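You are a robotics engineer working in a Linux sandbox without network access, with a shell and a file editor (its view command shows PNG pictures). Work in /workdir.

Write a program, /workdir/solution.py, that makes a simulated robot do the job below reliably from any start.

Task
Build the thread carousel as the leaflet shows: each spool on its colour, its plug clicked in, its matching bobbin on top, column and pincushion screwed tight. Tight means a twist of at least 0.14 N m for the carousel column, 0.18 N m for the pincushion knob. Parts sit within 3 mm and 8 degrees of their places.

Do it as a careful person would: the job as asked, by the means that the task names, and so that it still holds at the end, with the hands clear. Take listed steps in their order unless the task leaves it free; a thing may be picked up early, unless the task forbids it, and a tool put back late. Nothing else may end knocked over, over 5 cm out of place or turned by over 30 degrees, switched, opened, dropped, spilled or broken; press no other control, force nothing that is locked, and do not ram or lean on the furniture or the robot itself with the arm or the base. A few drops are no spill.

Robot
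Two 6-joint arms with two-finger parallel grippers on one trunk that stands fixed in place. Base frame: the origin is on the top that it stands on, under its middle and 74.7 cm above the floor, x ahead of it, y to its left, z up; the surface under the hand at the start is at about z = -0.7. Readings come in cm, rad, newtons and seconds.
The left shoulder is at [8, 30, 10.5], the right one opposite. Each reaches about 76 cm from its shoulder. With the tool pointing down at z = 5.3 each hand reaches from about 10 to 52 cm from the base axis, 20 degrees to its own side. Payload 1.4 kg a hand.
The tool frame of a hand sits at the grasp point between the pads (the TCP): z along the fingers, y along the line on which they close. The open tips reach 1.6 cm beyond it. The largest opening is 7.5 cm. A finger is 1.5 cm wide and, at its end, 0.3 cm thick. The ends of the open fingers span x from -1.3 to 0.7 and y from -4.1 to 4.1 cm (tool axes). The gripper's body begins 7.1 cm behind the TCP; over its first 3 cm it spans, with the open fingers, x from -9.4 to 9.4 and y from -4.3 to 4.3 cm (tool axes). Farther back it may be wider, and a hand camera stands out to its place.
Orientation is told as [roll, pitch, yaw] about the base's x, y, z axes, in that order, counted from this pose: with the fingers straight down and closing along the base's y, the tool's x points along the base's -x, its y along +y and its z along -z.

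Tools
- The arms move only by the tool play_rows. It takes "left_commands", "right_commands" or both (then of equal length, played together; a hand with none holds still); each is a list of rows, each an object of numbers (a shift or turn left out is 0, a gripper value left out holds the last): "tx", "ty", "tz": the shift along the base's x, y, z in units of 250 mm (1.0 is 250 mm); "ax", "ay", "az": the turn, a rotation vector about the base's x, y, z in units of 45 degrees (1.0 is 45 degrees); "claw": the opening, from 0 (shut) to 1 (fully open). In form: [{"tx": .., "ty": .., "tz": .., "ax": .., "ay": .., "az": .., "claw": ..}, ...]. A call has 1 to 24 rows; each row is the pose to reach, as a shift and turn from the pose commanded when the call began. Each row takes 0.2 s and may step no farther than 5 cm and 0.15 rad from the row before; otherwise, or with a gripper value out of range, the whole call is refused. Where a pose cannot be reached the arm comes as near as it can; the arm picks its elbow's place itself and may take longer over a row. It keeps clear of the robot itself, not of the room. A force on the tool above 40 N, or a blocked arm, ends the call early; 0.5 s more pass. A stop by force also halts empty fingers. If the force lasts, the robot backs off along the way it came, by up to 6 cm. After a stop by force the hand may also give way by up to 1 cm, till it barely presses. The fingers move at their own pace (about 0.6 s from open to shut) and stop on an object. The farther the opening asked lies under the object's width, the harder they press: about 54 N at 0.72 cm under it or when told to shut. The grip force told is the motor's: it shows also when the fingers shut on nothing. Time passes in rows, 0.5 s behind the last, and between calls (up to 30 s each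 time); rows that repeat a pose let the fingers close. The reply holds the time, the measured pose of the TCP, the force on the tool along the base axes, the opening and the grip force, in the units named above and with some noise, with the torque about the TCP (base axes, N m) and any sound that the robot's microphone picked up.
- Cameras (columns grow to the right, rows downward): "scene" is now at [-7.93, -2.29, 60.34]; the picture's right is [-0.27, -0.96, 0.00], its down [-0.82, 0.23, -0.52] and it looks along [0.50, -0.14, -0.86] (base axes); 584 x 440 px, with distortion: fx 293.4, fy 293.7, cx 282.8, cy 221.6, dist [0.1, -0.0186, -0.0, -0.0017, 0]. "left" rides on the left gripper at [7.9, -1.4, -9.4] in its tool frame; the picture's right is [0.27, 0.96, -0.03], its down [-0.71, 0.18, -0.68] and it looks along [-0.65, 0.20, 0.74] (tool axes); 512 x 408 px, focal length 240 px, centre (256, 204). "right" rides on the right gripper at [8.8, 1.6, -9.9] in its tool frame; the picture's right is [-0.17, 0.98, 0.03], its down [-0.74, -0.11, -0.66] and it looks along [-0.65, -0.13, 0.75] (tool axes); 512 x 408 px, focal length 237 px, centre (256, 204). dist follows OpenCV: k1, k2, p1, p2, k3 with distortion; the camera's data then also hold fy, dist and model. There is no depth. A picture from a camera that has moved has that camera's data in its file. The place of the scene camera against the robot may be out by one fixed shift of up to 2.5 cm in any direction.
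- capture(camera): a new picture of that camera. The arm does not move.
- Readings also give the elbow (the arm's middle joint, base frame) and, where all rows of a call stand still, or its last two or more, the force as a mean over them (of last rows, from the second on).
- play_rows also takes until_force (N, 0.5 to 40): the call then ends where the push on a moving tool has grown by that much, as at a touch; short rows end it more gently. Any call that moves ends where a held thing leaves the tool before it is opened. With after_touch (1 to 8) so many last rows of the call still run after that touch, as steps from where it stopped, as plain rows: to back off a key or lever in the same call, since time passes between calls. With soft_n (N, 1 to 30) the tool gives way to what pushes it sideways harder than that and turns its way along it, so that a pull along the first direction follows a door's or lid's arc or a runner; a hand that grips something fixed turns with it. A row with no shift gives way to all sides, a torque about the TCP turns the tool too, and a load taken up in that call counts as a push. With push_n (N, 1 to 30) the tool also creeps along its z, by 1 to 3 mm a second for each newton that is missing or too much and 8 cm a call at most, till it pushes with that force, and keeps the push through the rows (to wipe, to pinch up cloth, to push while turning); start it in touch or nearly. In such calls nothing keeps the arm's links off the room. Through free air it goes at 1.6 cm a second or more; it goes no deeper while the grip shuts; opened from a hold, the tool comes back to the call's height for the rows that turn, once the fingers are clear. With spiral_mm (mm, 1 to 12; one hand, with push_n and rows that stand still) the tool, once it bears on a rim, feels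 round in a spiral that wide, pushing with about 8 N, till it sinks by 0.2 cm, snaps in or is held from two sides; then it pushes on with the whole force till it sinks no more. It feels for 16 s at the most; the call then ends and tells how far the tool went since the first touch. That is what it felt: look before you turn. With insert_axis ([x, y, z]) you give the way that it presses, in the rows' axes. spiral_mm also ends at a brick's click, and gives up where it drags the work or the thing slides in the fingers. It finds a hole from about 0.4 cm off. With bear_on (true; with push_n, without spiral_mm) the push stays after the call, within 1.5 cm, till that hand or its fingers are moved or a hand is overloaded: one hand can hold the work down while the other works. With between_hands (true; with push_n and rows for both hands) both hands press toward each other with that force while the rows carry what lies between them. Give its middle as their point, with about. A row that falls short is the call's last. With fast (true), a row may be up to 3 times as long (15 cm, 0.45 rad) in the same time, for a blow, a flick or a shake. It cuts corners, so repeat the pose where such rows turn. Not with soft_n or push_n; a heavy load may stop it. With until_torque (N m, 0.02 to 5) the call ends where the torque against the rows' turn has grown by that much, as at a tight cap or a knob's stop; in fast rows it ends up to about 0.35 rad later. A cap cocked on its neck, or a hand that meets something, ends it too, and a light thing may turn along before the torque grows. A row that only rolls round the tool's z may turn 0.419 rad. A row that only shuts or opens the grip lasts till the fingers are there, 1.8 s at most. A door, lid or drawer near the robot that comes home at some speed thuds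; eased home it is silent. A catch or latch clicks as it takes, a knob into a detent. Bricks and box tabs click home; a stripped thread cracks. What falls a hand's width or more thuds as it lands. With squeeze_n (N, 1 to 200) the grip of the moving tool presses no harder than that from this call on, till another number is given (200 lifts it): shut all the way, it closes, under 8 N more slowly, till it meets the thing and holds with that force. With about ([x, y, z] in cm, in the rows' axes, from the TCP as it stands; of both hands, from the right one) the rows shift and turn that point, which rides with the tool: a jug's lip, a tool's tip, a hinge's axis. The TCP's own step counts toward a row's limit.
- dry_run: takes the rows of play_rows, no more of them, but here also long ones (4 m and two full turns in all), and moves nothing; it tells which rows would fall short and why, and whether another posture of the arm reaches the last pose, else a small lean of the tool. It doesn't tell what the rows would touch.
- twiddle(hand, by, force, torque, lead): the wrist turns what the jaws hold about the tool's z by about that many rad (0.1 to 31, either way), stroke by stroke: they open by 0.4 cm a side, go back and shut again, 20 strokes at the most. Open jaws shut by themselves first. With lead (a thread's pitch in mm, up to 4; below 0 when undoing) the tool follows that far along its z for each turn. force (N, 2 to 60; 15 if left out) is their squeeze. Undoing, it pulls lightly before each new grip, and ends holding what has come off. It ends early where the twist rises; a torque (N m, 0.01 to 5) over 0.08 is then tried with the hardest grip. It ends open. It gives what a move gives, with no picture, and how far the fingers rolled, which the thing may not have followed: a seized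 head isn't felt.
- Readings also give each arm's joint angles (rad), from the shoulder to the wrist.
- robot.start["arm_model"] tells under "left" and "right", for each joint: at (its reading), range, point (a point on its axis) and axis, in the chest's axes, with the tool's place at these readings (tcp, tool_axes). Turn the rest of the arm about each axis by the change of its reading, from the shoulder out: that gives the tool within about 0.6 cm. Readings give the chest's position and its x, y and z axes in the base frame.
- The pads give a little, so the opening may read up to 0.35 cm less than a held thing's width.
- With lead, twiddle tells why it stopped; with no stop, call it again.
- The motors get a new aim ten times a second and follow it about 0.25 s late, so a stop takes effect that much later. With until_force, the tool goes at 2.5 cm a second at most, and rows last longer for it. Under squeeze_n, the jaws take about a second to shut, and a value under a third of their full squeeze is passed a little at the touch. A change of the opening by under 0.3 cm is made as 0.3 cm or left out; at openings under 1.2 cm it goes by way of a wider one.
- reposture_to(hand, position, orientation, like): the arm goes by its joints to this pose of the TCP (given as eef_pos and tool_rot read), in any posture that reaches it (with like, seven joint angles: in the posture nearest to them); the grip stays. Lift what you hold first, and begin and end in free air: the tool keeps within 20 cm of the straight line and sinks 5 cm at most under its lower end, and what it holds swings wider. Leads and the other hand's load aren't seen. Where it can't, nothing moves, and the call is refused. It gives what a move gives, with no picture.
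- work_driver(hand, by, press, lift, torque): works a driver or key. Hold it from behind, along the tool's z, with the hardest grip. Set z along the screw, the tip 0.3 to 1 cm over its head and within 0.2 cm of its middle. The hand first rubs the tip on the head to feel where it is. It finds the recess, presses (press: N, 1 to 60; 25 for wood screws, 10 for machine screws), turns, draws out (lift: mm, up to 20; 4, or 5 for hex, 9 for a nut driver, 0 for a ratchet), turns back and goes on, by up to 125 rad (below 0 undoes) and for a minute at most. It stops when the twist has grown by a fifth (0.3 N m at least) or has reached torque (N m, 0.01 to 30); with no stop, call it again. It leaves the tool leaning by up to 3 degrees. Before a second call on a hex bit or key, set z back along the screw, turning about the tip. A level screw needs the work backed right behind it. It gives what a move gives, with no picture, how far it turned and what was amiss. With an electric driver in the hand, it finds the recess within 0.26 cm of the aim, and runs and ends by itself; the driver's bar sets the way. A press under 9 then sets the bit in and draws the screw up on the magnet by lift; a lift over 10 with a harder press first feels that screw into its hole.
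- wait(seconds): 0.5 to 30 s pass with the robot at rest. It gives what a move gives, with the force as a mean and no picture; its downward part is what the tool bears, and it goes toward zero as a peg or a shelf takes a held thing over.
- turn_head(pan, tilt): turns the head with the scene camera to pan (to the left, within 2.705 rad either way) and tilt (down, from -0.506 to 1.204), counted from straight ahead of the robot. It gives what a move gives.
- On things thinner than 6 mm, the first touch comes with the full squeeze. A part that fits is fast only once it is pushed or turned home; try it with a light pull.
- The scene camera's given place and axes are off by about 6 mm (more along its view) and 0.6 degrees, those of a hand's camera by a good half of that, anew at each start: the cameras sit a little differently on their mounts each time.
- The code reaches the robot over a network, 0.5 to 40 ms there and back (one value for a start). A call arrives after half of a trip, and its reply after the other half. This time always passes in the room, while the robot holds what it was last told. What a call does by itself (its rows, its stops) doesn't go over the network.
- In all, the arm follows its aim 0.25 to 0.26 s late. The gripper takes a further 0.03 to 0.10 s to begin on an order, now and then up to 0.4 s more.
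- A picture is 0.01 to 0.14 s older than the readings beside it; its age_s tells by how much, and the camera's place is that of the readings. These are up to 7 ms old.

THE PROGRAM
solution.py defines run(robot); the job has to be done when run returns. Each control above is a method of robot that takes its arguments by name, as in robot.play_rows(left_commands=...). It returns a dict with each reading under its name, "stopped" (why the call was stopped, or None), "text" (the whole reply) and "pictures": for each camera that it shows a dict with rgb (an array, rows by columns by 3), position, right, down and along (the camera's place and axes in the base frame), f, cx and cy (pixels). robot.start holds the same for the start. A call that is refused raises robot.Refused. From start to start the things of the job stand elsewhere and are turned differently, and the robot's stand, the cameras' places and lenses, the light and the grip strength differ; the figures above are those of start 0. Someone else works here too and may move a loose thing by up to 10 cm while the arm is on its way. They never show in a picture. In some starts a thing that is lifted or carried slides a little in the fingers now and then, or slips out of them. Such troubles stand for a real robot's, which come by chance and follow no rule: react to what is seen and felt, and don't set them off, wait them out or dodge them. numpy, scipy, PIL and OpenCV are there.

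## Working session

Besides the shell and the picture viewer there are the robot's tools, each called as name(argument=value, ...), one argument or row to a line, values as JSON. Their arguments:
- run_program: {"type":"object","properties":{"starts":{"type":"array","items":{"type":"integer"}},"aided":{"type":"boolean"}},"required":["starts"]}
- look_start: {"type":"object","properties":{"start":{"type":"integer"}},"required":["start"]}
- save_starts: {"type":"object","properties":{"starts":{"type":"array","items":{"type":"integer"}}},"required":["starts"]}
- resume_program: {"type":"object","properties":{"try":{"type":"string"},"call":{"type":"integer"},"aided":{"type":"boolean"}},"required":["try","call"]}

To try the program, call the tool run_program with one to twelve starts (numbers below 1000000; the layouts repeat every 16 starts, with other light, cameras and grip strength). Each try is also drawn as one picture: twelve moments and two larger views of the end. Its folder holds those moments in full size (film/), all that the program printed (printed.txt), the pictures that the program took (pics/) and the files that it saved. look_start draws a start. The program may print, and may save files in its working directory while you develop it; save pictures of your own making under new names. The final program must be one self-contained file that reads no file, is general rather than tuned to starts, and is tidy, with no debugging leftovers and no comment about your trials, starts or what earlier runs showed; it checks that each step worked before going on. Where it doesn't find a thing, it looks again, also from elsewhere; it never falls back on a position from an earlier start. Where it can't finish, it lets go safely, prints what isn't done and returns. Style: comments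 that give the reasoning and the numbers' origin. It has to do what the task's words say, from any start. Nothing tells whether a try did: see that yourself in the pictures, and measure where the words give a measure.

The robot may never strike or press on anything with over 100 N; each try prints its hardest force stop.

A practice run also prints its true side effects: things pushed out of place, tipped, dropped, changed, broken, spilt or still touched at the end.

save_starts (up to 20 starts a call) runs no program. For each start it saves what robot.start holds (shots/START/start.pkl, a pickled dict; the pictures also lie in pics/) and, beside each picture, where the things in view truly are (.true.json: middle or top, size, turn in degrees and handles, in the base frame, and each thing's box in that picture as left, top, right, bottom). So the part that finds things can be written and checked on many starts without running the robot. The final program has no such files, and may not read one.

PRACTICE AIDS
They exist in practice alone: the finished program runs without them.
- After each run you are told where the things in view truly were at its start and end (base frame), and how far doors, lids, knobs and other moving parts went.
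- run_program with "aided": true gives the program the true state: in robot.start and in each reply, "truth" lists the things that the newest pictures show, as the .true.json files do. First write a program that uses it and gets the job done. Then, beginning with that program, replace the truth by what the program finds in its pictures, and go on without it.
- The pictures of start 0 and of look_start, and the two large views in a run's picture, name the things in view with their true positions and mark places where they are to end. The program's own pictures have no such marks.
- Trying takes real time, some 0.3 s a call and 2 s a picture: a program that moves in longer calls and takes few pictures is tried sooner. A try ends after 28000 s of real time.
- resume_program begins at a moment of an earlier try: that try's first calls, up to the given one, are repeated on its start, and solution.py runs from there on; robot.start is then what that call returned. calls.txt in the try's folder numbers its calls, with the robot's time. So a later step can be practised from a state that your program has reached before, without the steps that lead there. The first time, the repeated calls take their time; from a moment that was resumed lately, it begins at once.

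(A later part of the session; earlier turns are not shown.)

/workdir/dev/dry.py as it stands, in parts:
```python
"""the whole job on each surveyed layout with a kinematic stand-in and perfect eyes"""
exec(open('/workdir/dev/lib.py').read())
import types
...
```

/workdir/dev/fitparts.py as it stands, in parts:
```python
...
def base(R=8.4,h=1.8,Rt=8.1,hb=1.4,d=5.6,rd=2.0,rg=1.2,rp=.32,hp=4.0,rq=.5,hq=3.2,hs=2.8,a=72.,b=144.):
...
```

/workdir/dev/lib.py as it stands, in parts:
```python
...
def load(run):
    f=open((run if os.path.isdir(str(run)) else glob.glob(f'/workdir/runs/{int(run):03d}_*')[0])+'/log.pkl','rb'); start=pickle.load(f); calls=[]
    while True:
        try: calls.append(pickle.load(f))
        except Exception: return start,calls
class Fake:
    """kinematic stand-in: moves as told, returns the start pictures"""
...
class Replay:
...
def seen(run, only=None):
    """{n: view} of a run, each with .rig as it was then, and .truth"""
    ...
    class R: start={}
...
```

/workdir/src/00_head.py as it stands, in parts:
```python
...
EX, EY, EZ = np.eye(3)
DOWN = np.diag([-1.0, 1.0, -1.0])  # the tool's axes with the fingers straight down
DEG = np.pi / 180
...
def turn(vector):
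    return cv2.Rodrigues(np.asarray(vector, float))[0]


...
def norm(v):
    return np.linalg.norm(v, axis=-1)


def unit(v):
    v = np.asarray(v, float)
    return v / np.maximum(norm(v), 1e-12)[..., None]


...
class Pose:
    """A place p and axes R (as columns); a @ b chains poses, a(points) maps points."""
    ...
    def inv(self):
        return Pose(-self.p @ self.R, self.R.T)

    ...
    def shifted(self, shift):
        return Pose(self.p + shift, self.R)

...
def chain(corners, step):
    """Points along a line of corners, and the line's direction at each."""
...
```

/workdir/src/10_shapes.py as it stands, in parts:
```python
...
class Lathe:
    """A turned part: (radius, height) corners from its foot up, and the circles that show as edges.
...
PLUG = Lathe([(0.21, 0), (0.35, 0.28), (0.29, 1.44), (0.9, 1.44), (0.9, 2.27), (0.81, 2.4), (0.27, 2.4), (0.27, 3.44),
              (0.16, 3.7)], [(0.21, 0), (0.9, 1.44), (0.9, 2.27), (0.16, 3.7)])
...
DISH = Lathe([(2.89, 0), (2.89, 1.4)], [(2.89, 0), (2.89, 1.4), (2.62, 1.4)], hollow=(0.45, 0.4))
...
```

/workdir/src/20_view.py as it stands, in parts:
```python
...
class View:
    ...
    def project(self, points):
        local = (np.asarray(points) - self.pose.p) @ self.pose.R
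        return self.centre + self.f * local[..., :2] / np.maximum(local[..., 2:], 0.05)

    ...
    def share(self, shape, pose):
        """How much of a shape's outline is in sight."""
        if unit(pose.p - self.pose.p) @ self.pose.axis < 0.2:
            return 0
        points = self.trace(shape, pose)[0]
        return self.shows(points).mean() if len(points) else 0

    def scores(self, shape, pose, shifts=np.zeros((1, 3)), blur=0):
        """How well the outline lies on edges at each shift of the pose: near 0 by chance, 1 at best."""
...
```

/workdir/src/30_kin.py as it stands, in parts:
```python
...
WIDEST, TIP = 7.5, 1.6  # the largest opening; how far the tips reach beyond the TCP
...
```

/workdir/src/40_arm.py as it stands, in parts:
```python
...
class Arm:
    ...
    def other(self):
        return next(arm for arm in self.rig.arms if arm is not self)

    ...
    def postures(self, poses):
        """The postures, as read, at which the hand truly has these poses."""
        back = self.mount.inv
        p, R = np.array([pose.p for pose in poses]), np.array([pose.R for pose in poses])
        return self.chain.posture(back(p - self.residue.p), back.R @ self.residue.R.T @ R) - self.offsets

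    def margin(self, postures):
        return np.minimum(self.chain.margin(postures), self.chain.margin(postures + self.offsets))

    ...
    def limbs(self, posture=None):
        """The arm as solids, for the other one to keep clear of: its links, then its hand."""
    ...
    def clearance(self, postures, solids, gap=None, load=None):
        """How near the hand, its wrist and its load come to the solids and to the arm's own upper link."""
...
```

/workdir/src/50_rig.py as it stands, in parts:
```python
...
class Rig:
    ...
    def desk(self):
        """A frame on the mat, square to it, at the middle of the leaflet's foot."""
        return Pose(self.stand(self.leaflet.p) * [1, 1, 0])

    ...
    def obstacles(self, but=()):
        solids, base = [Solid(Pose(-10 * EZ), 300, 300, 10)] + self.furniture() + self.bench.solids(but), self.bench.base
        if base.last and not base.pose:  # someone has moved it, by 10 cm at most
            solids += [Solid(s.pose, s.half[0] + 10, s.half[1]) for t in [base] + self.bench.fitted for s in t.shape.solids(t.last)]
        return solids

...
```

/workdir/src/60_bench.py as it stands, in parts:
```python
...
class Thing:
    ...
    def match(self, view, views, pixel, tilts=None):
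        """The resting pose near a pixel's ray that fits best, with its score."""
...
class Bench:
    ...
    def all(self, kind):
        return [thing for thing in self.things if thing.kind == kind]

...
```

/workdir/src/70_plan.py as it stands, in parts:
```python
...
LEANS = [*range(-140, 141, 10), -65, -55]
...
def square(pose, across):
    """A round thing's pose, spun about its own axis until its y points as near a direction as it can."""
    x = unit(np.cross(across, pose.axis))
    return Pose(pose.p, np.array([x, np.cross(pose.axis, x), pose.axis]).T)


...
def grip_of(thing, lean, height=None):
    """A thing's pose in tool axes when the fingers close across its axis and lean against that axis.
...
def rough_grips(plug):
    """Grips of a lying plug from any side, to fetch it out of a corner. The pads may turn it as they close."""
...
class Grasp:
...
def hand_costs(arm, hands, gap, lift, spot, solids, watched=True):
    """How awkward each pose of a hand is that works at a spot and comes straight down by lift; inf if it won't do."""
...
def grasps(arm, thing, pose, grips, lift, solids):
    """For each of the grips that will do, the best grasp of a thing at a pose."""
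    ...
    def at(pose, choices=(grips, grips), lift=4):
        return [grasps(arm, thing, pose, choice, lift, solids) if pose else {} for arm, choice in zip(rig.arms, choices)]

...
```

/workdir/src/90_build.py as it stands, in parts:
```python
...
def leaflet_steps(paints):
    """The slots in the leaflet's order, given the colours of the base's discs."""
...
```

```bash
cd /workdir && cat dev/lib.py | head -130; cat src/30_kin.py | sed -n 1,121p
```

```text
import glob,pickle,json,time,sys,os
for _f in sorted(glob.glob('/workdir/src/*.py')): exec(compile(open(_f).read(),_f,'exec'))
np.set_printoptions(precision=2,suppress=True,linewidth=200)
def rpy(a): return Rotation.from_euler('xyz', a).as_matrix() @ DOWN
def crop(v,P,half,items=(),size=240,label='',g=.75):
    u,w=v.project(np.array(P,float)); h=half/v.grain(np.array(P,float)); k=-size/2/h; M=np.array([[k,0,size/2-k*u],[0,k,size/2-k*w]])
    im=cv2.warpAffine(v.rgb[...,::-1],M,(size,size),flags=cv2.INTER_CUBIC); im=(255*(im/255.)**g).astype(np.uint8)
    for it in items:
        for q in v.trace(it[0],it[1])[1]:
            x,y=np.round(M@np.r_[q,1]).astype(int)
            if 0<=x<size and 0<=y<size: im[y,x]=it[2] if len(it)>2 else (0,0,255)
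    cv2.putText(im,str(label),(3,12),0,.42,(0,255,255),1); return im
def sheet(ims,c=8,o='/workdir/tmp/m.png'):
    ims=list(ims); c=min(c,len(ims))
    while len(ims)%c: ims.append(ims[0]*0)
    cv2.imwrite(o,np.vstack([np.hstack(ims[i:i+c]) for i in range(0,len(ims),c)]))
def last(k=-1): return sorted(glob.glob('/workdir/runs/*'),key=lambda s:int(os.path.basename(s).split('_')[0]))[k]
def load(run):
    f=open((run if os.path.isdir(str(run)) else glob.glob(f'/workdir/runs/{int(run):03d}_*')[0])+'/log.pkl','rb'); start=pickle.load(f); calls=[]
    while True:
        try: calls.append(pickle.load(f))
        except Exception: return start,calls
class Fake:
    """kinematic stand-in: moves as told, returns the start pictures"""
    class Refused(Exception): pass
    def __init__(s,n):
        s.start=pickle.load(open(f'/workdir/shots/{n}/start.pkl','rb')); s.state={k:v for k,v in s.start.items() if k!='pictures'}; s.state['stopped']=None
    def capture(s,camera): return {'pictures':{camera:s.start['pictures'][camera]}}
    def turn_head(s,**k): return s.state
    def dry_run(s,**k): return {}
    def play_rows(s,**k):
        for side in ('left','right'):
            if side+'_commands' in k:
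                r=k[side+'_commands'][-1]; s.state['clock']+=.5+.2*len(k[side+'_commands'])
                s.state[side+'_eef_pos']=np.array(s.state[side+'_eef_pos'])+25*np.array([r['tx'],r['ty'],r['tz']])
                R=turn(np.array([r['ax'],r['ay'],r['az']])*45*DEG)@rpy(s.state[side+'_tool_rot'])
                s.state[side+'_tool_rot']=Rotation.from_matrix(R@DOWN).as_euler('xyz')
        return s.state
class End(BaseException): pass
class Replay:
    class Refused(Exception): pass
    def __init__(s,run,upto=None): s.start,s.calls=load(run); s.n=0; s.upto=upto or len(s.calls); s.truth=s.start.get('truth')
    def __getattr__(s,name):
        def call(**kw):
            if s.n>=s.upto: raise End('end')
            n,k,r=s.calls[s.n]
            if n!=name: raise End(f'diverged at {s.n}: {n} vs {name}')
            s.n+=1
            if isinstance(r,str): raise s.Refused(r)
            if r.get('truth'): s.truth=r['truth']
            return r
        return call
def shots(run):
    """(index, camera, picture, state, truth) of each capture"""
    start,calls=load(run); st=dict(start); out=[]
    for i,(n,k,r) in enumerate(calls):
        if isinstance(r,str) or n=='dry_run': continue
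        if n=='capture': out.append((i+1,k['camera'],r['pictures'][k['camera']],dict(st),r.get('truth')))
        else: st.update(r)
    return start,out
def note(*a): print(*a)
def surveyed(run):
    """rig and views as after set_up, from a survey run's out.pkl, and the truth in the mat frame (roughly)"""
    V,P,A=pickle.load(open(run+'/out.pkl','rb')); rp=Replay(run); r=Rig(rp); r.stand=Pose(*P[0])@Pose((-6*('009_' in run),0,0)); r.leaflet=Pose(*P[1])
    for a,x in zip(r.arms,A): a.mount=Pose(x[0],x[1]); a.offsets=x[2]; a.camera=Pose(x[3],x[4])
    lf=r.stand@r.leaflet; r.find_stand(); r.leaflet=r.stand.inv@lf
    views=[]
    for side,pic,p,R,sight in V:
        v=View(pic); v.pose=Pose(p,R); v.sight=sight; v.arm=r.arms[side=='right']; v.anchored=True; v.posture=v.arm.postures([v.pose@v.arm.camera.inv])[0]; views.append(v)
    T={}
    for t in rp.start['truth']+[t for n,k,x in rp.calls if n=='capture' for t in x['truth']]: T[(t['name'],*np.round(np.array(t['centre'])/1.5))]=t
    return r,views,list(T.values())
def with_rec():
    import __main__; exec(open('/workdir/dev/rec.py').read(), vars(__main__))
def aims(run, aim0=None):
    """per play_rows: side, aim pose, reply"""
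    start,calls=load(run); aim=aim0 or {s:Pose(start[s+'_eef_pos'],rpy(start[s+'_tool_rot'])) for s in ('left','right')}; out=[]
    for i,(n,k,r) in enumerate(calls):
        if n!='play_rows' or isinstance(r,str): continue
        for s in aim:
            if s+'_commands' in k:
                w=k[s+'_commands'][-1]
                aim[s]=Pose(aim[s].p+25*np.array([w['tx'],w['ty'],w['tz']]),turn(np.array([w['ax'],w['ay'],w['az']])*45*DEG)@aim[s].R)
                if r['stopped']: aim[s]=Pose(r[s+'_eef_pos'],rpy(r[s+'_tool_rot']))
                out.append((i+1,s,aim[s],r))
    return out
def layout(n):
    """a rig in its own base frame with the bench filled from the saved truth"""
    rig=Rig(Fake(n)); T={}
    for f in glob.glob(f'/workdir/shots/{n}/**/*.true.json',recursive=True):
        J=json.load(open(f)); J=J if isinstance(J,list) else J['things']
        for t in J: T[(t['name'],*t['centre'])]=t
    T=list(T.values()); lf=[t for t in T if t['name']=='leaflet']
    yaw=(lf[0]['yaw']+90)*DEG if lf else 0
    rig.stand=Pose(0*EZ,turn(-yaw*EZ))
    for a in rig.arms: a.mount=rig.stand
    c=np.array(lf[0]['centre'] if lf else (80,0,0.))*[1,1,0]
    rig.leaflet=Pose(c-7.4*heading(np.array(yaw))+.45*EZ,turn(yaw*EZ)@turn(30*DEG*EY)); rng=np.random.default_rng(n)
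    for t in T:
        for th in rig.bench.things:
            if th.pose is None and t['name'].endswith(th.kind) and (th.kind not in('spool','bobbin') or th.paint in t['name']):
                p=th.resting(next(iter(th.tilts)),1)[0]; y={'base':t['yaw']-90,'block':t['yaw']}.get(th.kind,rng.uniform(0,360))
                th.pose=rig.stand@p.turned(y*DEG*EZ,p.p).shifted(np.array(t['centre'])*[1,1,0]); break
    return rig

def seen(run, only=None):
    """{n: view} of a run, each with .rig as it was then, and .truth"""
    d=run if os.path.isdir(str(run)) else glob.glob(f'/workdir/runs/{int(run):03d}_*')[0]
    G=dict(globals()); src=open('/workdir/dev/rec.py').read(); exec('RIG=[None]\n'+src[src.index('def _pp'):],G)
    st,calls=load(d); f=open(d+'/views.pkl','rb'); out={}
    class R: start={}
    while True:
        try: n,side,pose,anch,q,D=pickle.load(f)
        except EOFError: return out
        if only and n not in only: continue
        r=calls[n-1][2]; v=View(r['pictures'][side]); v.rig=G['restore'](R,D); v.arm=v.rig.arms[side=='right']; v.pose,v.anchored,v.posture,v.truth,v.n=Pose(*pose),anch,q,r.get('truth'),n
        v.arm.screen(v); out[n]=v

def align(rig,T):
    """true base frame -> mat frame, from the painted things"""
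    P=[(np.array(x['centre']),t.pose.p) for t in rig.bench.things if t.pose and t.kind in('spool','bobbin','dish','base') for x in T if x['name'].endswith(t.kind) and (t.kind not in('spool','bobbin') or t.paint in x['name'])]
    a,b=map(np.array,zip(*P)); mk=lambda x:rig.stand.turned(x[2]*EZ,0*EZ).shifted([x[0],x[1],0])
    return mk(least_squares(lambda x:(mk(x)(a)-b)[:,:2].ravel(),np.zeros(3),loss='cauchy',f_scale=.3).x)

# ---------------------------------------------------------------- the robot's geometry

class Chain:
    """An arm's kinematics in the base frame, for many postures at once.

    A posture is (bearing, shoulder, elbow, wrist, side tilt, roll): the joint readings, but counted from the
    geometric zero and in one sense for both arms. Shoulder, elbow and wrist add up to the hand's pitch.
    """

    def __init__(self, model, chest):
        real = [0, 1, 3, 4, 5, 6]  # the model's third joint is a dummy
        points, axes = np.array(model['point'])[real] + chest, np.array(model['axis'])[real]
        tool = Pose(np.array(model['tcp']) + chest, Rotation.from_matrix(np.array(model['tool_axes']).T).as_matrix())
        hub = points[5] + tool.axis * ((points[4] - points[5]) @ tool.axis)  # where the last two axes meet
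        self.foot = points[0] * [1, 1, 0]
        self.hand = (tool.p - hub) @ tool.R
        out = unit((hub - self.foot) * [1, 1, 0])
        flat = [complex((p - self.foot) @ out, p[2]) for p in (*points[1:4], hub)]
        self.shoulder, self.lengths = flat[0], np.abs(np.diff(flat))
        across = np.cross(EZ, out)
        sense = np.sign((axes * [EZ, across, across, across, out, tool.axis]).sum(1))
        ends = (np.array(model['range'])[real] - np.array(model['at'])[real, None]) * sense[:, None]
        self.low, self.high = self.posture(tool.p, tool.R) + np.sort(ends).T
        self.low[2] = 0.3  # an elbow straighter than this hardly steers the reach
        self.low[4], self.high[4] = -1.3, 1.3  # beyond this, wrist and roll are nearly the same axis

    def posture(self, p, R):
        upper, fore, wrist = self.lengths
        hub, z = p - R @ self.hand - self.foot, R[..., 2]
        bearing = np.arctan2(hub[..., 1], hub[..., 0])
        out = heading(bearing)
        pitch = np.arctan2(-(z * out).sum(-1), -z[..., 2])
        side = np.arcsin(np.clip((z * heading(bearing + np.pi / 2)).sum(-1), -1, 1))
        hinge = out * np.cos(pitch)[..., None] - EZ * np.sin(pitch)[..., None]
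        roll = np.arctan2((R[..., 1] * hinge).sum(-1), -(R[..., 0] * hinge).sum(-1))
        span = norm(hub[..., :2]) + 1j * hub[..., 2] + 1j * wrist * np.exp(-1j * pitch) - self.shoulder
        elbow = np.arccos(np.clip((np.abs(span) ** 2 - upper ** 2 - fore ** 2) / (2 * upper * fore), -1, 1))
        shoulder = -np.angle(span) - np.angle(upper + fore * np.exp(1j * elbow))
        return np.stack([bearing, shoulder, elbow, pitch - shoulder - elbow, side, roll], -1)

    def margin(self, posture):
        """How far the nearest joint is from its end (rad); below zero the posture can't be taken."""
        return np.minimum(posture - self.low, self.high - posture).min(-1)

    def joints(self, posture):
        """The places of shoulder, elbow, wrist and hub."""
        links = self.lengths * np.exp(-1j * np.cumsum(posture[..., 1:4], -1)) * [1, 1, -1j]
        flat = self.shoulder + np.cumsum(np.concatenate([0 * links[..., :1], links], -1), -1)
        return self.foot + flat.real[..., None] * heading(posture[..., :1]) + flat.imag[..., None] * EZ

    def hinge(self, posture):
        """The axis of the side tilt."""
        pitch = posture[..., 1:4].sum(-1)[..., None]
        return heading(posture[..., 0]) * np.cos(pitch) - EZ * np.sin(pitch)

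    def tool(self, posture):
        angles = np.stack([posture[..., 0], posture[..., 1:4].sum(-1), posture[..., 4]], -1)
        R = Rotation.from_euler('ZYX', angles).as_matrix() @ DOWN @ Rotation.from_rotvec(posture[..., 5:] * EZ).as_matrix()
        return self.joints(posture)[..., 3, :] + R @ self.hand, R

    def jacobian(self, posture, point):
        """For each joint, the shift of a point on the hand and the hand's turn, per rad."""
        across = heading(posture[0] + np.pi / 2)
        axes = np.array([EZ, across, across, across, self.hinge(posture), self.tool(posture)[1][:, 2]])
        pivots = np.vstack([self.foot, self.joints(posture)[[0, 1, 2, 3, 3]]])
        return np.c_[np.cross(axes, point - pivots), axes]


WIDEST, TIP = 7.5, 1.6  # the largest opening; how far the tips reach beyond the TCP
# A finger in tool axes, y counted outward from its pad: the outline that its own camera sees, and three cross-sections.
FINGER_OUTLINE = np.array([(-4.67, 0.19, -3), (-0.75, 0, 1.57), (0.5, 0, 1.6), (0.57, 0.26, 1.62), (0.57, 0.91, -1.85),
                           (0.68, 2.5, -4.1)])
FINGER = np.array([[(-0.75, 0, TIP), (0.52, 0, TIP), (0.57, 0.28, TIP), (-0.75, 0.28, TIP)],
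                   [(-3.7, 0.14, -1.85), (0.52, 0, -1.85), (0.57, 0.91, -1.85), (-3.7, 0.9, -1.85)],
                   [(-8.6, 0.35, -7.1), (1.0, 0, -7.1), (1.0, 4.3, -6.5), (-8.6, 3.4, -7.1)]])
RAIL = np.array(list(itertools.product((-9.4, 1.4), (-5.0, 5.0), (-7.0, -10.1))))  # the gripper's body


def pair(points, gap):
    """Points of one finger, on both fingers at an opening."""
    return [(points + EY * gap / 2) * [1, side, 1] for side in (1, -1)]


class HandShape:
    """The gripper at one opening: convex pieces, and balls (x, y, z, radius) over its surface and its camera."""

    def __init__(self, gap, camera):
        fingers = pair(FINGER, gap)
        pieces = [finger[k:k + 2].reshape(-1, 3) for finger in fingers for k in (0, 1)] + [RAIL]
        self.faces = [np.unique(ConvexHull(piece).equations.round(5), axis=0) for piece in pieces]
        lines = [(RAIL[[0, 2, 6, 4, 0]], 1.4), (RAIL[[1, 3, 7, 5, 1]], 2.5)]
        lines += [([(-8, y, -7), (0, y, -7)], 1.6) for y in (-3.3, -1.6, 0, 1.6, 3.3)]
        for finger in fingers:
            lines += [(finger[:, k], 1.1) for k in range(4)]
            lines += [(share * finger[:, 2] + (1 - share) * finger[:, 3], 1.6) for share in (0.33, 0.67)]
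        points = np.vstack([RAIL] + [f.reshape(-1, 3) for f in fingers] + [chain(*line)[0] for line in lines])
        lens = camera.p - 1.2 * camera.axis
        balls = [(*lens, 2.4), (-8.3, 0, -11, 2.5)] + [(-4.4, 0, z, 3.3) for z in (-11, -14, -17)]
        balls += [(*p, 1.1) for p in chain([lens, (-2, 0, -12.5)], 1.5)[0]]
        self.balls = np.vstack([np.c_[points, np.zeros(len(points))], balls])
        self.camera, self.depths = camera, None

    def distance(self, points):
        pieces = [(points @ faces[:, :3].T + faces[:, 3]).max(-1) for faces in self.faces]
        return np.min(pieces + [norm(points - ball[:3]) - ball[3] for ball in self.balls if ball[3] > 0], 0)

    def sight(self, view):
        """For each pixel of the hand's own camera, the depth at which it meets the gripper."""
        if self.depths is None:
            height, width = view.sight.shape
            rays = (view.rays(np.mgrid[0.5:width:2, 0.5:height:2].T) @ self.camera.R.T).astype(np.float32)
            depths = np.full(rays.shape[:2], FAR, np.float32)
            for faces in self.faces:
                rate = rays @ faces[:, :3].T.astype(np.float32) + 1e-9
                meets = -(faces[:, :3] @ self.camera.p + faces[:, 3]).astype(np.float32) / rate
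                enters, leaves = np.where(rate < 0, meets, 0).max(2), np.where(rate > 0, meets, FAR).min(2)
                depths = np.minimum(depths, np.where(enters < leaves, enters + 0.15, FAR))
            self.depths = cv2.erode(depths, np.ones((3, 3), np.uint8))
        return cv2.resize(self.depths, view.sight.shape[::-1], interpolation=cv2.INTER_NEAREST)
```

```bash
cd /workdir && ls runs/027_start24 | grep -v -e '^v0' -e '^ck' | tr '\n' ' '; ls runs/027_start24/film | tr '\n' ' '; ls runs | tr '\n' ' ' | tail -c 600; grep -n -E '^\[(4[2-5][0-9]) ' runs/027_start24/notes.txt | cut -c1-200 | head -40
```

```text
calls.txt film film.png log.pkl notes.txt pics printed.txt solution.py views.pkl 00_0s.png 01_36s.png 02_94s.png 03_140s.png 04_203s.png 05_290s.png 06_442s.png 07_610s.png 08_753s.png 09_881s.png 10_1087s.png 11_1224s.png 002_start1 003_start10 005_start10 006_start10 007_start107 007_start96 008_start103 008_start112 009_start128 009_start130 009_start131 009_start136 009_start139 009_start141 010_start10 011_start10 012_start10 013_start10 014_start10 015_start10 016_start10 017_start10 018_start10 019_start10 020_start10 021_start10 022_start10 023_start145 023_start148 023_start149 023_start150 023_start151 023_start153 023_start156 023_start158 023_start159 024_start1 025_start1 026_start19 026_start24 026_start29 027_start18 027_start24 027_start29 198:[420 708s] press 1.119 right
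199:[425 715s] carousel 0.826 [ 0.05  0.03 -0.03] [ 0.03 -0.17 -0.15] True
200:[425 715s] sighted plug 0.804 [-0.    0.01  0.55]
201:[425 715s] height yellow plug 0.804 0.552
202:[429 723s] push 12 0.35 [2.9, -0.8, 12.9] [-0.17 -0.03  0.03] []
203:[430 725s] push 17 0.35 [0.9, -0.4, 16.5] [-0.21 -0.06 -0.04] []
204:[431 727s] push 22 0.33 [-6.3, -1.7, 18.4] [-0.33 -0.24 -0.15] []
205:[432 728s] push 27 0.33 [-0.3, -2.2, 23.6] [-0.51 -0.23 -0.52] []
206:[433 728s]    reply play_rows stopped in row 4 (right hand): the held thing left the tool; the commanded pose is now the measured one {'heard': 'snap', 'stopped in row 4 (right hand)': 'the held t
207:[433 730s] SETBACK the right arm stopped: stopped in row 4 (right hand): the held thing left the tool; the commanded pose is now the measured one
208:[436 734s] CHECKPOINT 436 yellow plug
209:[436 734s] press 1.121 right
210:[443 742s] carousel 0.79 [ 0.03  0.02 -0.05] [-0.04 -0.07  0.26] True
211:[443 742s] sighted plug 0.745 [-0.01  0.01  0.06]
212:[443 742s] height yellow plug 0.745 0.055
213:[447 750s] push 12 0.4 [1.0, 0.3, 11.4] [-0.01  0.03  0.05] ['snap']
214:[451 754s] carousel 0.806 [-0.02 -0.02 -0.03] [-0.12 -0.03 -0.08] True
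215:[451 754s] sighted plug 0.727 [-0.    0.    0.06]
216:[451 754s] height yellow plug 0.727 0.06
217:[451 754s] CHECKPOINT 451 green plug
218:[455 757s] follow plug 0.764 [-0.03 -0.13 -0.  ] 0.898 True
219:[455 757s] plan plug 4.663 right 0.84 0.405 90.0 0.0 [12.57 -5.49  0.94]
```

```bash
cd /workdir && python3 -c "
from PIL import Image
im=Image.open('runs/027_start24/film.png'); print(im.size)
im=Image.open('runs/027_start24/film/11_1224s.png'); print(im.size)
"; grep -E '^\[(7[0-4][0-9]) ' runs/027_start24/notes.txt | cut -c1-170 | grep -v -e sighted -e carousel | sed -n 8,36p
```

```text
(1280, 1000)
(640, 400)
[710 1160s] CHECKPOINT 710 thimble
[710 1160s] plan thimble 1.453 right 0.699 0.754 -30.0 0.0 None
[714 1166s] follow thimble 0.695 [ 0.01  0.02 -0.  ] 0.0 True
[717 1171s] follow thimble 0.716 [ 0.   -0.02 -0.  ] 0.0 True
[719 1177s] UNSETTLED [ 0.11 -0.01  0.22]
[720 1177s]    reply play_rows None {'right hand out of reach, approached as far as the arm can': "row 2 (row 2: the arm would meet the robot's body; short by 0.3 cm and 
[720 1178s] SETBACK the right arm stopped: row 2 (row 2: the arm would meet the robot's body; short by 0.3 cm and 0.07 rad)
[722 1181s] CHECKPOINT 722 thimble
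[722 1181s] plan thimble 1.459 right 0.705 0.754 -30.0 0.0 None
[729 1189s] follow thimble 0.7 [-0.    0.01 -0.  ] 0.0 True
[731 1192s] follow thimble 0.717 [ 0.01 -0.01 -0.  ] 0.0 True
[733 1197s] at grasp [ 0.14 -0.01 -0.04]
[734 1198s] gap 1.75 50.7
[738 1201s] grip thimble 0.573 0.573 [ 0.02 -0.01  0.01] [-0.26  1.75  0.15] 1.75
[738 1201s] align 0 [-0.65 -0.05  2.13] [0.05 0.01 1.  ] [-0.02  0.06  0.17]
[741 1207s] grip thimble 0.558 0.581 [-0.01  0.   -0.  ] [-0.08 -0.54  0.05] 1.75
[741 1207s] align 0 [ 0.03  0.04 -0.12] [-0.01 -0.01  1.  ] [-0.02  0.02  0.12]
[742 1210s] lower 0 [ 0.06 -0.01  0.79] 1.1 [0.4, 0.0, 0.8]
[743 1213s] lower 0 [ 0.06 -0.01  0.03] 0.25 [-0.2, 0.0, 1.1]
[746 1215s] height thimble 0.697 -0.014
[746 1215s] CHECKPOINT 746 dish
[746 1215s] plan dish inf None
[746 1215s] SETBACK neither hand can carry the dish
[748 1219s] CHECKPOINT 748 dish
[748 1219s] plan dish inf None
[748 1219s] SETBACK neither hand can carry the dish
[748 1219s] CHECKPOINT 748 dish
[748 1219s] plan dish inf None
[748 1219s] SETBACK neither hand can carry the dish
```

View /workdir/runs/027_start24/film/11_1224s.png

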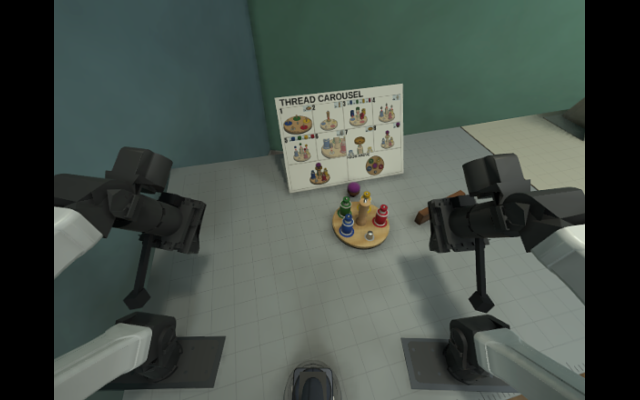

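```bash
cd /workdir && cat >> dev/lib.py <<'EOF'

def ck(run, n):
    """the rig of a checkpoint, on a kinematic stand-in"""
    d=run if os.path.isdir(str(run)) else '/workdir/runs/'+run
    G=dict(globals()); src=open('/workdir/dev/rec.py').read(); exec('RIG=[None]\n'+src[src.index('def _pp'):],G)
    D=pickle.load(open(f'{d}/ck{n:04d}.pkl','rb')); fk=Fake(0); fk.state={**D['state'],'stopped':None}; fk.start={**fk.start,**D['state']}
    rig=G['restore'](fk,D); slots=leaflet_steps(rig.extra[0])
    for s,(k,dn) in zip(slots,rig.extra[1]): s.thing,s.done=k and rig.bench.things[k],dn
    return rig,slots
EOF
cat > tmp/a.py <<'EOF'
exec(open('/workdir/dev/lib.py').read())
rig,slots=ck('027_start24',746)
B=rig.bench; d=B.all('dish')[0]
for t in B.things:
    if not t.seat: print(t, t.pose.p, t.pose.axis, rig.stand.inv(t.pose.p))
solids=rig.obstacles([d]); grips=[grip_of(d,l) for l in LEANS]
s=slots[-2]; goal=(B.base.pose@s.seat)
for a in rig.arms:
    print(a.side,a.foot,a.camera.p)
    for pose,lift in ((d.pose,4),(goal,s.depth+1.3)):
        g=grasps(a,d,pose,grips,lift,solids); print([(LEANS[grips.index(k)],round(v.cost,2)) for k,v in g.items()])
EOF
python3 tmp/a.py; sed -n 1,162p src/10_shapes.py | grep -n -A22 -E '^(BASE|DISH|COLUMN) ' | head -60
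```

```text
base [ 34.09 -22.11   0.  ] [-0. -0.  1.] [ 40.08 -13.5   -0.26]
block [ 33.38 -47.89   2.25] [-0.27  0.96 -0.  ] [ 46.04 -38.59   1.99]
dish [ 25.51 -50.9    0.7 ] [-0. -0. -1.] [ 39.21 -43.52   0.44]
knob [ 47.03 -24.59   2.48] [0. 0. 1.] [ 53.22 -12.56   2.21]
left [13.17 28.42 -0.06] [ 8.46 -2.07 -9.82]
[]
[(-70, np.float64(5.16)), (-60, np.float64(3.63)), (-50, np.float64(2.39)), (-40, np.float64(1.54)), (70, np.float64(3.08)), (-65, np.float64(4.36)), (-55, np.float64(2.97))]
right [ -4.03 -29.33   0.22] [ 7.56  1.77 -9.26]
[]
[(-70, np.float64(4.95)), (-60, np.float64(3.39)), (-50, np.float64(2.12)), (-40, np.float64(1.2)), (-30, np.float64(0.66)), (-20, np.float64(0.55)), (-10, np.float64(1.23)), (10, np.float64(1.7)), (20, np.float64(1.12)), (30, np.float64(0.97)), (40, np.float64(0.95)), (50, np.float64(0.99)), (60, np.float64(1.19)), (70, np.float64(1.93)), (-65, np.float64(4.14)), (-55, np.float64(2.71))]
118:DISH = Lathe([(2.89, 0), (2.89, 1.4)], [(2.89, 0), (2.89, 1.4), (2.62, 1.4)], hollow=(0.45, 0.4))
119:COLUMN = Lathe([(1.6, 0), (1.6, 0.47), (0.91, 2.4), (1.25, 4.2), (1.25, 7.58), (1.49, 8.36), (1.49, 8.8), (0.36, 8.8),
120-                (0.36, 10.25)], [(1.6, 0), (1.49, 8.8), (0.36, 10.25)])
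121-KNOB = Lathe([(1.19, 0), (1.19, 1.71), (2.09, 1.71), (2.09, 2.81), (2.13, 3.1), (2.06, 3.61), (1.85, 4.09), (1.5, 4.48),
122-              (1.05, 4.77), (0.3, 4.95)], [(1.19, 0), (2.09, 1.71), (2.09, 2.81)])
123-BLOCK = Bar(2.0, 4.5, 18.0)
124-
125-# The base, with its origin on the mat: five posts on painted discs, the thimble's peg on its x axis.
126-BASE_RADIUS, DECK, PIN_TOP, PEG_TOP, STUD_TOP = 8.4, 2.0, 4.4, 3.6, 3.15
127-POSTS = 5.6 * heading(np.arange(5) * 72 * DEG) + DECK * EZ
128-
129-
130-class Deck(Wire):
131-    height, radius = PIN_TOP, BASE_RADIUS
132-
133-    def solids(self, pose):
134-        posts = [(POSTS[0], 0.57, PEG_TOP), (DECK * EZ, 0.4, STUD_TOP)] + [(post, 0.34, PIN_TOP) for post in POSTS[1:]]
135-        return [Solid(pose @ Pose(DECK / 2 * EZ), BASE_RADIUS, DECK / 2)] + [
136-            Solid(pose @ Pose(post + (top - DECK) / 2 * EZ), radius, (top - DECK) / 2) for post, radius, top in posts]
137-
138-
139:BASE = Deck([ring(POSTS[0], 1.39, 0.2), ring(1.7 * EZ, BASE_RADIUS, 0.6)] + [ring(p, 2.18, 0.2) for p in POSTS[1:]], 0.25)
140-
141-
142-class Assembly:
143-    """Upright round shapes, each with its pose, that hide parts of one another."""
144-    least_seen = 0.15
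145-
146-    def __init__(self, parts, drawn=None):
147-        self.parts, self.drawn = parts, drawn or parts
148-
149-    def outline(self, eye, grain):
150-        lines = []
151-        for shape, pose in self.drawn:
152-            points, tangents = shape.outline(pose.inv(eye), grain)
153-            points, seen = pose(points), np.ones(len(points), bool)
154-            way = eye - points + 1e-9
155-            for solid in (s for other, place in self.parts if place is not pose for s in other.solids(place)):
156-                # Of the stretch of the sight line at the cylinder's height, the point nearest its axis.
157-                start = solid.pose.p - points
158-                ends = np.sort(np.clip([(start[:, 2] + k * (solid.half[1] - 0.1)) / way[:, 2] for k in (1, -1)], 0.01, 1), 0)
159-                share = np.clip((start * way)[:, :2].sum(1) / norm(way[:, :2]) ** 2, *ends)
160-                seen &= (ends[0] == ends[1]) | (norm((share[:, None] * way - start)[:, :2]) > solid.half[0])
161-            lines.append((points[seen], tangents[seen] @ pose.R.T))
```

```bash
cd /workdir && cat > tmp/a.py <<'EOF'
exec(open('/workdir/dev/lib.py').read())
st,calls=load('runs/027_start24')
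S=set()
for i,(n,k,r) in enumerate(calls):
    if n=='capture':
        for t in r['truth']:
            if 'dish' in t['name']: S.add((tuple(t['centre']),t['tilt'],t['yaw'])); print(i+1,end=' ') if i<50 else 0
print(S)
# all saved starts: tilt of each kind
import collections
C=collections.defaultdict(collections.Counter)
for f in glob.glob('/workdir/shots/*/**/*.true.json',recursive=True):
    J=json.load(open(f)); J=J if isinstance(J,list) else J['things']
    for t in J: C[t['name'].split()[-1]][round(t.get('tilt',-1)/5)*5]+=1
print({k:dict(v) for k,v in C.items()})
EOF
python3 tmp/a.py; sed -n 1,112p src/10_shapes.py
```

```text
8 11 14 17 21 24 29 32 {((39.1, -43.5, 0.5), 0, 108.0)}
{'base': {0: 78}, 'spool': {0: 300}, 'bobbin': {0: 312}, 'thimble': {0: 78}, 'dish': {0: 78}, 'plug': {95: 312}, 'column': {90: 78}, 'knob': {0: 9}, 'block': {0: 3}}

class Solid:
    """A box, or with two half sizes a cylinder along z, for clearance checks."""

    def __init__(self, pose, *half):
        self.pose, self.half = pose, np.array(half, float)

    @classmethod
    def rod(cls, a, b, radius):
        return cls(Pose((a + b) / 2, swing(EZ, unit(b - a))), radius, norm(b - a) / 2 + 0.8 * radius)

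    def distance(self, points):
        local = (points - self.pose.p) @ self.pose.R
        if len(self.half) == 2:
            local = np.stack([np.hypot(local[..., 0], local[..., 1]), local[..., 2]], -1)
        over = np.abs(local) - self.half
        return norm(np.maximum(over, 0)) + np.minimum(over.max(-1), 0)

    def corners(self):
        if len(self.half) == 2:
            return self.pose(np.vstack([ring(end * self.half[1] * EZ, self.half[0], 0.4)[0] for end in (1, -1)]))
        return self.pose(np.array(list(itertools.product((1, -1), repeat=3))) * self.half)


# ---------------------------------------------------------------- the things' shapes
# All sizes are in cm, measured in hand-camera pictures against the mat's grid.

class Wire:
    """A shape whose outline is a fixed set of lines."""

    def __init__(self, outlines, least_seen=0.5):
        self.lines = joined(outlines)
        self.least_seen = least_seen  # scores are taken over at least this share of the outline

    def outline(self, eye, grain):
        return self.lines


class Lathe:
    """A turned part: (radius, height) corners from its foot up, and the circles that show as edges.

    Its frame has z along the axis, upward as it is fitted, and its origin half way up.
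    """
    least_seen = 0.6

    def __init__(self, profile, circles, hollow=None):
        self.height = profile[-1][1]
        self.profile = np.array(profile, float) - [0, self.height / 2]
        self.circles = np.array(circles, float) - [0, self.height / 2]
        self.hollow = hollow  # a circle that is seen through the open top
        self.radius = self.profile[:, 0].max()
        self.levels = self.profile[:, 1] + 1e-6 * np.arange(len(profile))

    def at(self, height):
        """The point of the axis at a height over the foot."""
        return (height - self.height / 2) * EZ

    def radius_at(self, z):
        return np.interp(z, self.levels, self.profile[:, 0], left=0, right=0)

    def solids(self, pose):
        """One cylinder for each stretch between the profile's shoulders."""
        change = np.diff(self.profile, axis=0)
        cuts = 1 + np.nonzero((change[:, 1] == 0) & (np.abs(change[:, 0]) > 0.3))[0]
        return [Solid(pose @ Pose(EZ * (part[0, 1] + part[-1, 1]) / 2), part[:, 0].max(), np.ptp(part[:, 1]) / 2)
                for part in np.split(self.profile, cuts)]

    def outline(self, eye, grain):
        step = max(2 * grain, (self.height + 2 * self.radius) / 70)
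        lines = [ring(z * EZ, r, step) for r, z in self.circles]
        bearing, away = np.arctan2(eye[1], eye[0]), max(norm(eye[:2]), 1e-6)
        for (r0, z0), (r1, z1) in zip(self.profile, self.profile[1:]):
            if z1 > z0 and r0 > 0:  # a cone's contour: the two lines along which its face is edge-on to the eye
                cosine = (r0 + (r1 - r0) * (eye[2] - z0) / (z1 - z0)) / away
                for side in (1, -1) if abs(cosine) < 1 else ():
                    out = heading(bearing + side * np.arccos(cosine))
                    lines.append(chain([r0 * out + z0 * EZ, r1 * out + z1 * EZ], step))
        points, tangents = joined(lines)
        way = points[:, None] + unit(eye - points)[:, None] * np.geomspace(0.06, self.height + self.radius, 22)[:, None]
        seen = (norm(way[..., :2]) > self.radius_at(way[..., 2]) - 0.02).all(1)
        lines = [(points[seen], tangents[seen])]
        if self.hollow and eye[2] > 0.6 * away:
            lines.append(ring(self.at(self.hollow[1]), self.hollow[0], step / 2))
        return joined(lines)


class Bar:
    """A rectangular block with its length along z."""
    least_seen = 0.5

    def __init__(self, *size):
        self.half = np.array(size) / 2
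        self.height, self.radius = size[2], max(size[:2]) / 2

    def radius_at(self, z):
        return self.half[:2].min() + 0 * z

    def solids(self, pose):
        return [Solid(pose, *self.half)]

    def outline(self, eye, grain):
        lines = []
        for along, a, b in ((0, 1, 2), (1, 2, 0), (2, 0, 1)):
            for sa, sb in itertools.product((1, -1), repeat=2):
                if sa * eye[a] > self.half[a] or sb * eye[b] > self.half[b]:
                    middle = sa * np.eye(3)[a] + sb * np.eye(3)[b]
                    lines.append(chain([(middle + end * np.eye(3)[along]) * self.half for end in (1, -1)], 0.4))
        return joined(lines)


SPOOL = Lathe([(1.65, 0), (1.65, 0.33), (1.53, 0.33), (1.53, 4.17), (1.65, 4.17), (1.65, 4.5)],
              [(1.65, 0), (1.53, 0.33), (1.65, 4.17), (1.65, 4.5), (1.43, 4.5), (0.62, 4.5), (0.43, 4.5)])
```

```bash
cd /workdir && tail -qn1 runs/027_*/printed.txt; cat > tmp/a.py <<'EOF'
exec(open('/workdir/dev/lib.py').read())
print(sorted(os.path.basename(f) for f in glob.glob('runs/027_start29/ck*')))
rig,slots=ck('027_start29',int(sorted(glob.glob('runs/027_start29/ck*'))[-1][-8:-4]))
B=rig.bench
for t in B.things:
    if not t.seat: print(t, t.pose.p, t.pose.axis, rig.stand.inv(t.pose.p), rig.stand.R.T@t.pose.axis)
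print(rig.desk.inv(rig.stand(np.array([35.1,-57.2,0]))), [a.camera.p for a in rig.arms], [a.chain.foot for a in rig.arms], rig.arms[1].chain.low, rig.arms[1].chain.high, rig.arms[1].chain.lengths, rig.arms[1].chain.hand)
EOF
python3 tmp/a.py; ls runs/027_start29/v05[3-9]* | tr '\n' ' '; ls runs/027_start29/film | tail -1
```

```text
real 1588 in calls 1495 cpu 87 calls 815
real 1089 in calls 985 cpu 97 calls 752
real 840 in calls 755 cpu 77 calls 595
['ck0052.pkl', 'ck0162.pkl', 'ck0189.pkl', 'ck0216.pkl', 'ck0240.pkl', 'ck0268.pkl', 'ck0309.pkl', 'ck0375.pkl', 'ck0447.pkl', 'ck0469.pkl', 'ck0475.pkl', 'ck0528.pkl', 'ck0533.pkl', 'ck0543.pkl', 'ck0551.pkl', 'ck0559.pkl', 'ck0567.pkl', 'ck0575.pkl', 'ck0583.pkl']
base [39.1  -9.21  0.  ] [0. 0. 1.] [39.25 -9.38 -0.87] [0. 0. 1.]
block [ 32.97 -28.18   1.  ] [-0.78 -0.63  0.  ] [ 32.86 -28.27   0.13] [-0.79 -0.62  0.  ]
dish [ 29.8  -50.36   0.7 ] [-0. -0.  1.] [ 29.38 -50.41  -0.17] [-0. -0.  1.]
knob [23.75 -3.04  2.48] [-0.  0.  1.] [24.  -3.   1.6] [-0.  0.  1.]
red bobbin [37.09 30.47  0.58] [-0. -0.  1.] [37.8  30.32 -0.29] [-0. -0.  1.]
yellow bobbin [19.48  5.13  0.58] [0. 0. 1.] [19.84  5.23 -0.29] [0. 0. 1.]
green bobbin [42.03 37.13  0.59] [ 0. -0.  1.] [42.84 36.91 -0.29] [ 0. -0.  1.]
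blue bobbin [29.67 19.35  0.59] [-0.  0.  1.] [30.23 19.3  -0.29] [-0.  0.  1.]
plug [ 13.24 -29.     0.85] [ 0.06 -0.99 -0.1 ] [ 13.13 -28.81  -0.02] [ 0.04 -0.99 -0.1 ]
thimble [14.33  1.66  1.  ] [ 0. -0.  1.] [14.65  1.83  0.13] [ 0. -0.  1.]
[-17.99 -55.37   0.87] [array([ 7.67, -1.46, -9.26]), array([ 7.8 ,  1.06, -9.01])] [array([ 6.  , 29.99,  0.  ]), array([  6.  , -30.01,   0.  ])] [-2.58 -3.11  0.3  -2.87 -1.3  -2.06] [3.02 0.49 2.81 0.21 1.3  2.06] [26.4  25.23  7.4 ] [ 4.4   0.01 16.63]
runs/027_start29/v0533.jpg runs/027_start29/v0542.jpg runs/027_start29/v0550.jpg runs/027_start29/v0558.jpg runs/027_start29/v0566.jpg runs/027_start29/v0574.jpg runs/027_start29/v0582.jpg runs/027_start29/v0590.jpg 11_993s.png
```

```bash
cd /workdir && python3 dev/mont.py runs/027_start29/v0533.jpg runs/027_start29/film/11_993s.png -s 0.6 -c 2 2>&1 | tail -1; cat dev/mont.py | head -20
```

```text
#!/usr/bin/env python3
import sys,cv2,numpy as np,argparse
ap=argparse.ArgumentParser(); ap.add_argument('f',nargs='+'); ap.add_argument('-s',type=float,default=1); ap.add_argument('-c',type=int,default=3)
ap.add_argument('-r',action='store_true'); ap.add_argument('-o',default='/workdir/tmp/m.png'); ap.add_argument('--crop',type=int,nargs=4); ap.add_argument('-g',type=float,default=1)
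a=ap.parse_args(); ims=[]
for f in a.f:
    im=cv2.imread(f)
    if a.crop: im=im[a.crop[1]:a.crop[3],a.crop[0]:a.crop[2]]
    if a.r: im=im[::-1,::-1]
    if a.g!=1: im=(255*(im/255.)**a.g).astype(np.uint8)
    im=cv2.resize(im,None,fx=a.s,fy=a.s,interpolation=cv2.INTER_CUBIC if a.s>=1 else cv2.INTER_AREA)
    cv2.putText(im,f.split('/')[-1][:-4],(3,14),0,.45,(0,255,255),1); ims.append(im)
h=max(i.shape[0] for i in ims); w=max(i.shape[1] for i in ims); c=min(a.c,len(ims)); n=-(-len(ims)//c)
o=np.zeros((n*h,c*w,3),np.uint8)
for k,i in enumerate(ims): o[k//c*h:k//c*h+i.shape[0],k%c*w:k%c*w+i.shape[1]]=i
cv2.imwrite(a.o,o)
```

View /workdir/tmp/m.png

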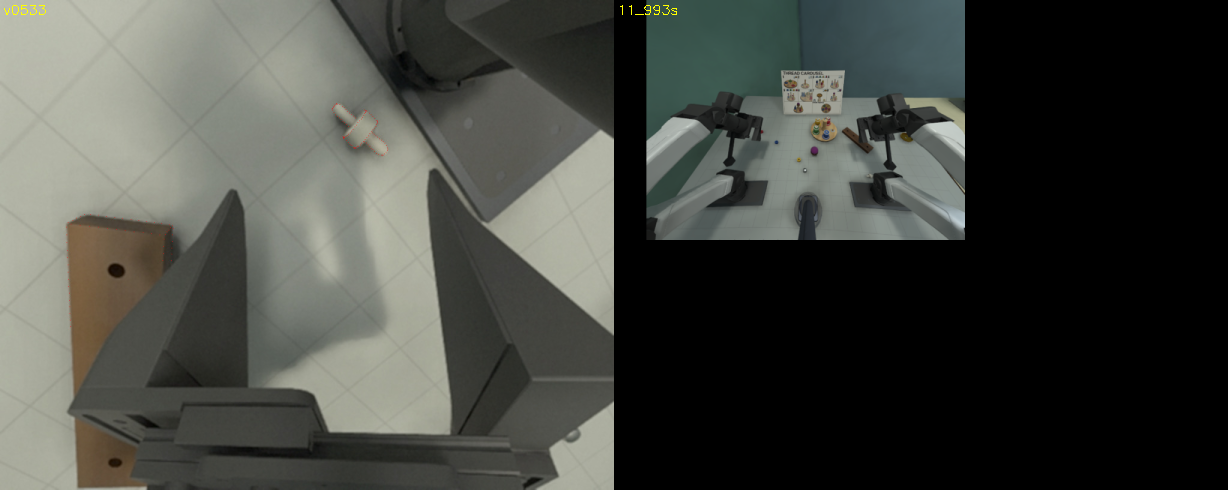

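```bash
cd /workdir && cat > tmp/a.py <<'EOF'
exec(open('/workdir/dev/lib.py').read())
rig,slots=ck('027_start29',583)
B=rig.bench; t=[t for t in B.all('plug') if not t.seat][0]; solids=rig.obstacles([t])
L=list(range(-150,151,2)); grips=[grip_of(t,l) for l in L]
for lift in (4,3,2):
  for a in rig.arms:
    g=grasps(a,t,t.pose,grips,lift,solids); print(lift,a.side,[(L[grips.index(k)],round(float(v.cost),1)) for k,v in g.items()], sorted(round(float(v.cost),1) for v in grasps(a,t,t.pose,rough_grips(t),lift,solids).values()))
V=seen('runs/027_start24',range(50)); rig,_=ck('027_start24',48); d=rig.bench.all('dish')[0]
for shape in (DISH, Lathe([(2.89, 0), (2.89, 1.4)], [(2.89, 0), (0.45,0), (2.89, 1.4), (2.62, 1.4)], hollow=(0.45, 0.4))):
  d.shape=d.drawn=shape
  for n,v in V.items():
    if v.share(DISH,d.pose)>.5:
        print(n,round(norm(v.pose.p-d.pose.p)),[round(float(v.scores(shape,d.match(v,[v],v.project(d.pose.p),[tilt])[1])[0]),2) for tilt in (0,180)],end='; ')
  print()
EOF
python3 tmp/a.py; sed -n 112,118p src/10_shapes.py
```

```text
4 left [] []
4 right [] []
3 left [] []
3 right [] [3.1]
2 left [] []
2 right [] [9.2, 10.5]
29 34 [0.89, 0.94]; 32 32 [0.81, 0.95]; 41 34 [0.06, 0.1]; 
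29 34 [0.89, 0.84]; 32 32 [0.81, 0.9]; 41 34 [0.06, 0.09]; 
              [(1.65, 0), (1.53, 0.33), (1.65, 4.17), (1.65, 4.5), (1.43, 4.5), (0.62, 4.5), (0.43, 4.5)])
BOBBIN = Lathe([(0, 0), (0, 0.09), (0.95, 0.09), (0.95, 1.08), (0, 1.08), (0, 1.17)],  # its flanges are clear
               [(0.95, 0.09), (0.95, 1.08), (0.4, 1.08)])
PLUG = Lathe([(0.21, 0), (0.35, 0.28), (0.29, 1.44), (0.9, 1.44), (0.9, 2.27), (0.81, 2.4), (0.27, 2.4), (0.27, 3.44),
              (0.16, 3.7)], [(0.21, 0), (0.9, 1.44), (0.9, 2.27), (0.16, 3.7)])
THIMBLE = Lathe([(0.99, 0), (0.72, 2.0)], [(0.99, 0), (0.72, 2.0)])
DISH = Lathe([(2.89, 0), (2.89, 1.4)], [(2.89, 0), (2.89, 1.4), (2.62, 1.4)], hollow=(0.45, 0.4))
```

```bash
cd /workdir && cat > tmp/a.py <<'EOF'
exec(open('/workdir/dev/lib.py').read())
rig,slots=ck('027_start29',583)
B=rig.bench; t=[t for t in B.all('plug') if not t.seat][0]; solids=rig.obstacles([t]); a=rig.arms[0]
print(a.chain.shoulder)
for l in (-140,-135,-130,-125,-120,-65,-60,-55,-50,50,55,60,65,120,125,130,135,140):
  for s in (1,-1):
    h=square(t.pose,s*unit(np.cross(EZ,t.pose.axis)))@grip_of(t,l).inv
    q=a.postures([h,h.shifted(3*EZ)])
    if a.margin(q)[0]>-.1:
        S=solids+a.other.limbs(a.other.rest)
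        c=np.array([a.clearance(q[:1],[x],3.2)[0] for x in S]); k=np.argsort(c)[:3]
        b=a.shape(3.2).balls; z=h(b[:,:3])[:,2]-b[:,3]
        print(l,s,h.axis,q[0],a.margin(q),[(int(i),S[i].pose.p.round(),round(c[i],1)) for i in k if i],z.min().round(2),z[b[:,2]<-3].min().round(2))
EOF
python3 tmp/a.py | sed 's/np.float64//g; s/array//g'
```

```text
(2.0000991142539934+10.5j)
-140 1 [ 0.04 -0.69 -0.72] [-1.45 -0.79  1.09 -1.11 -0.05  0.04] [0.79 0.73] [(50, ([ -0., -31.,  21.]), (-3.4)), (8, ([  6., -30.,  11.]), (-2.9)), (55, ([ 16., -28.,  22.]), (-1.8))] 0.02 0.53
-135 1 [ 0.04 -0.63 -0.78] [-1.46 -0.72  0.92 -0.92 -0.04  0.04] [0.62 0.54] [(50, ([ -0., -31.,  21.]), (-3.8)), (55, ([ 16., -28.,  22.]), (-3.4)), (8, ([  6., -30.,  11.]), (-3.1))] 0.04 1.75
-130 1 [ 0.03 -0.56 -0.83] [-1.46 -0.63  0.7  -0.71 -0.03  0.05] [0.4 0.3] [(55, ([ 16., -28.,  22.]), (-4.7)), (50, ([ -0., -31.,  21.]), (-3.6)), (8, ([  6., -30.,  11.]), (-3.1))] 0.07 2.94
-125 1 [ 0.03 -0.48 -0.87] [-1.46 -0.48  0.39 -0.46 -0.03  0.05] [ 0.09 -0.2 ] [(55, ([ 16., -28.,  22.]), (-4.7)), (50, ([ -0., -31.,  21.]), (-3.3)), (8, ([  6., -30.,  11.]), (-3.2))] 0.1 4.1
```

```bash
cd /workdir && cat > tmp/a.py <<'EOF'
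exec(open('/workdir/dev/lib.py').read())
rig,slots=ck('027_start29',583)
B=rig.bench; t=[t for t in B.all('plug') if not t.seat][0]; solids=rig.obstacles([t])
frame = square(t.pose, np.cross(EZ, t.pose.axis))
C=list(itertools.product(range(0,360,10),range(-40,41,10),(-30,-24,-16,-8,0,8,16,24,30)))
for back,g0 in ((.35,3.2),(.2,2.5),(.1,2.4)):
  H=[Pose(frame(PLUG.at(1.9)), turn(y*DEG*EZ)@turn(b*DEG*EX)@turn(l*DEG*EY)@DOWN)@Pose((.15,0,back-TIP)) for y,l,b in C]
  sk=np.array([abs(h.R[:,1]@frame.axis) for h in H]); gaps=g0+np.round(1.9*sk**2,1)
  for a in rig.arms:
    c=np.full(len(H),np.inf)
    for g in set(gaps):
        k=np.nonzero(gaps==g)[0]; c[k]=hand_costs(a,[H[i] for i in k],g,3,t.pose.p,solids)
    print(back,a.side,(c<9).sum(),[(C[k],round(float(c[k]),1),round(float(sk[k]),1)) for k in np.argsort(c)[:6] if c[k]<9])
EOF
python3 tmp/a.py
```

```text
0.35 left 0 []
0.35 right 1 [((310, 40, 0), 1.8, 0.6)]
0.2 left 0 []
0.2 right 14 [((330, 30, -8), 1.3, 0.8), ((310, 40, 0), 1.5, 0.6), ((320, 30, -8), 1.5, 0.7), ((310, 30, -8), 1.8, 0.6), ((300, 40, 0), 1.9, 0.4), ((320, 20, -8), 2.0, 0.7)]
0.1 left 0 []
0.1 right 29 [((330, 30, -8), 1.2, 0.8), ((340, 10, -16), 1.3, 0.8), ((80, 30, 16), 1.4, 0.2), ((70, 20, 16), 1.4, 0.4), ((320, 30, -8), 1.4, 0.7), ((310, 40, 0), 1.5, 0.6)]
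```

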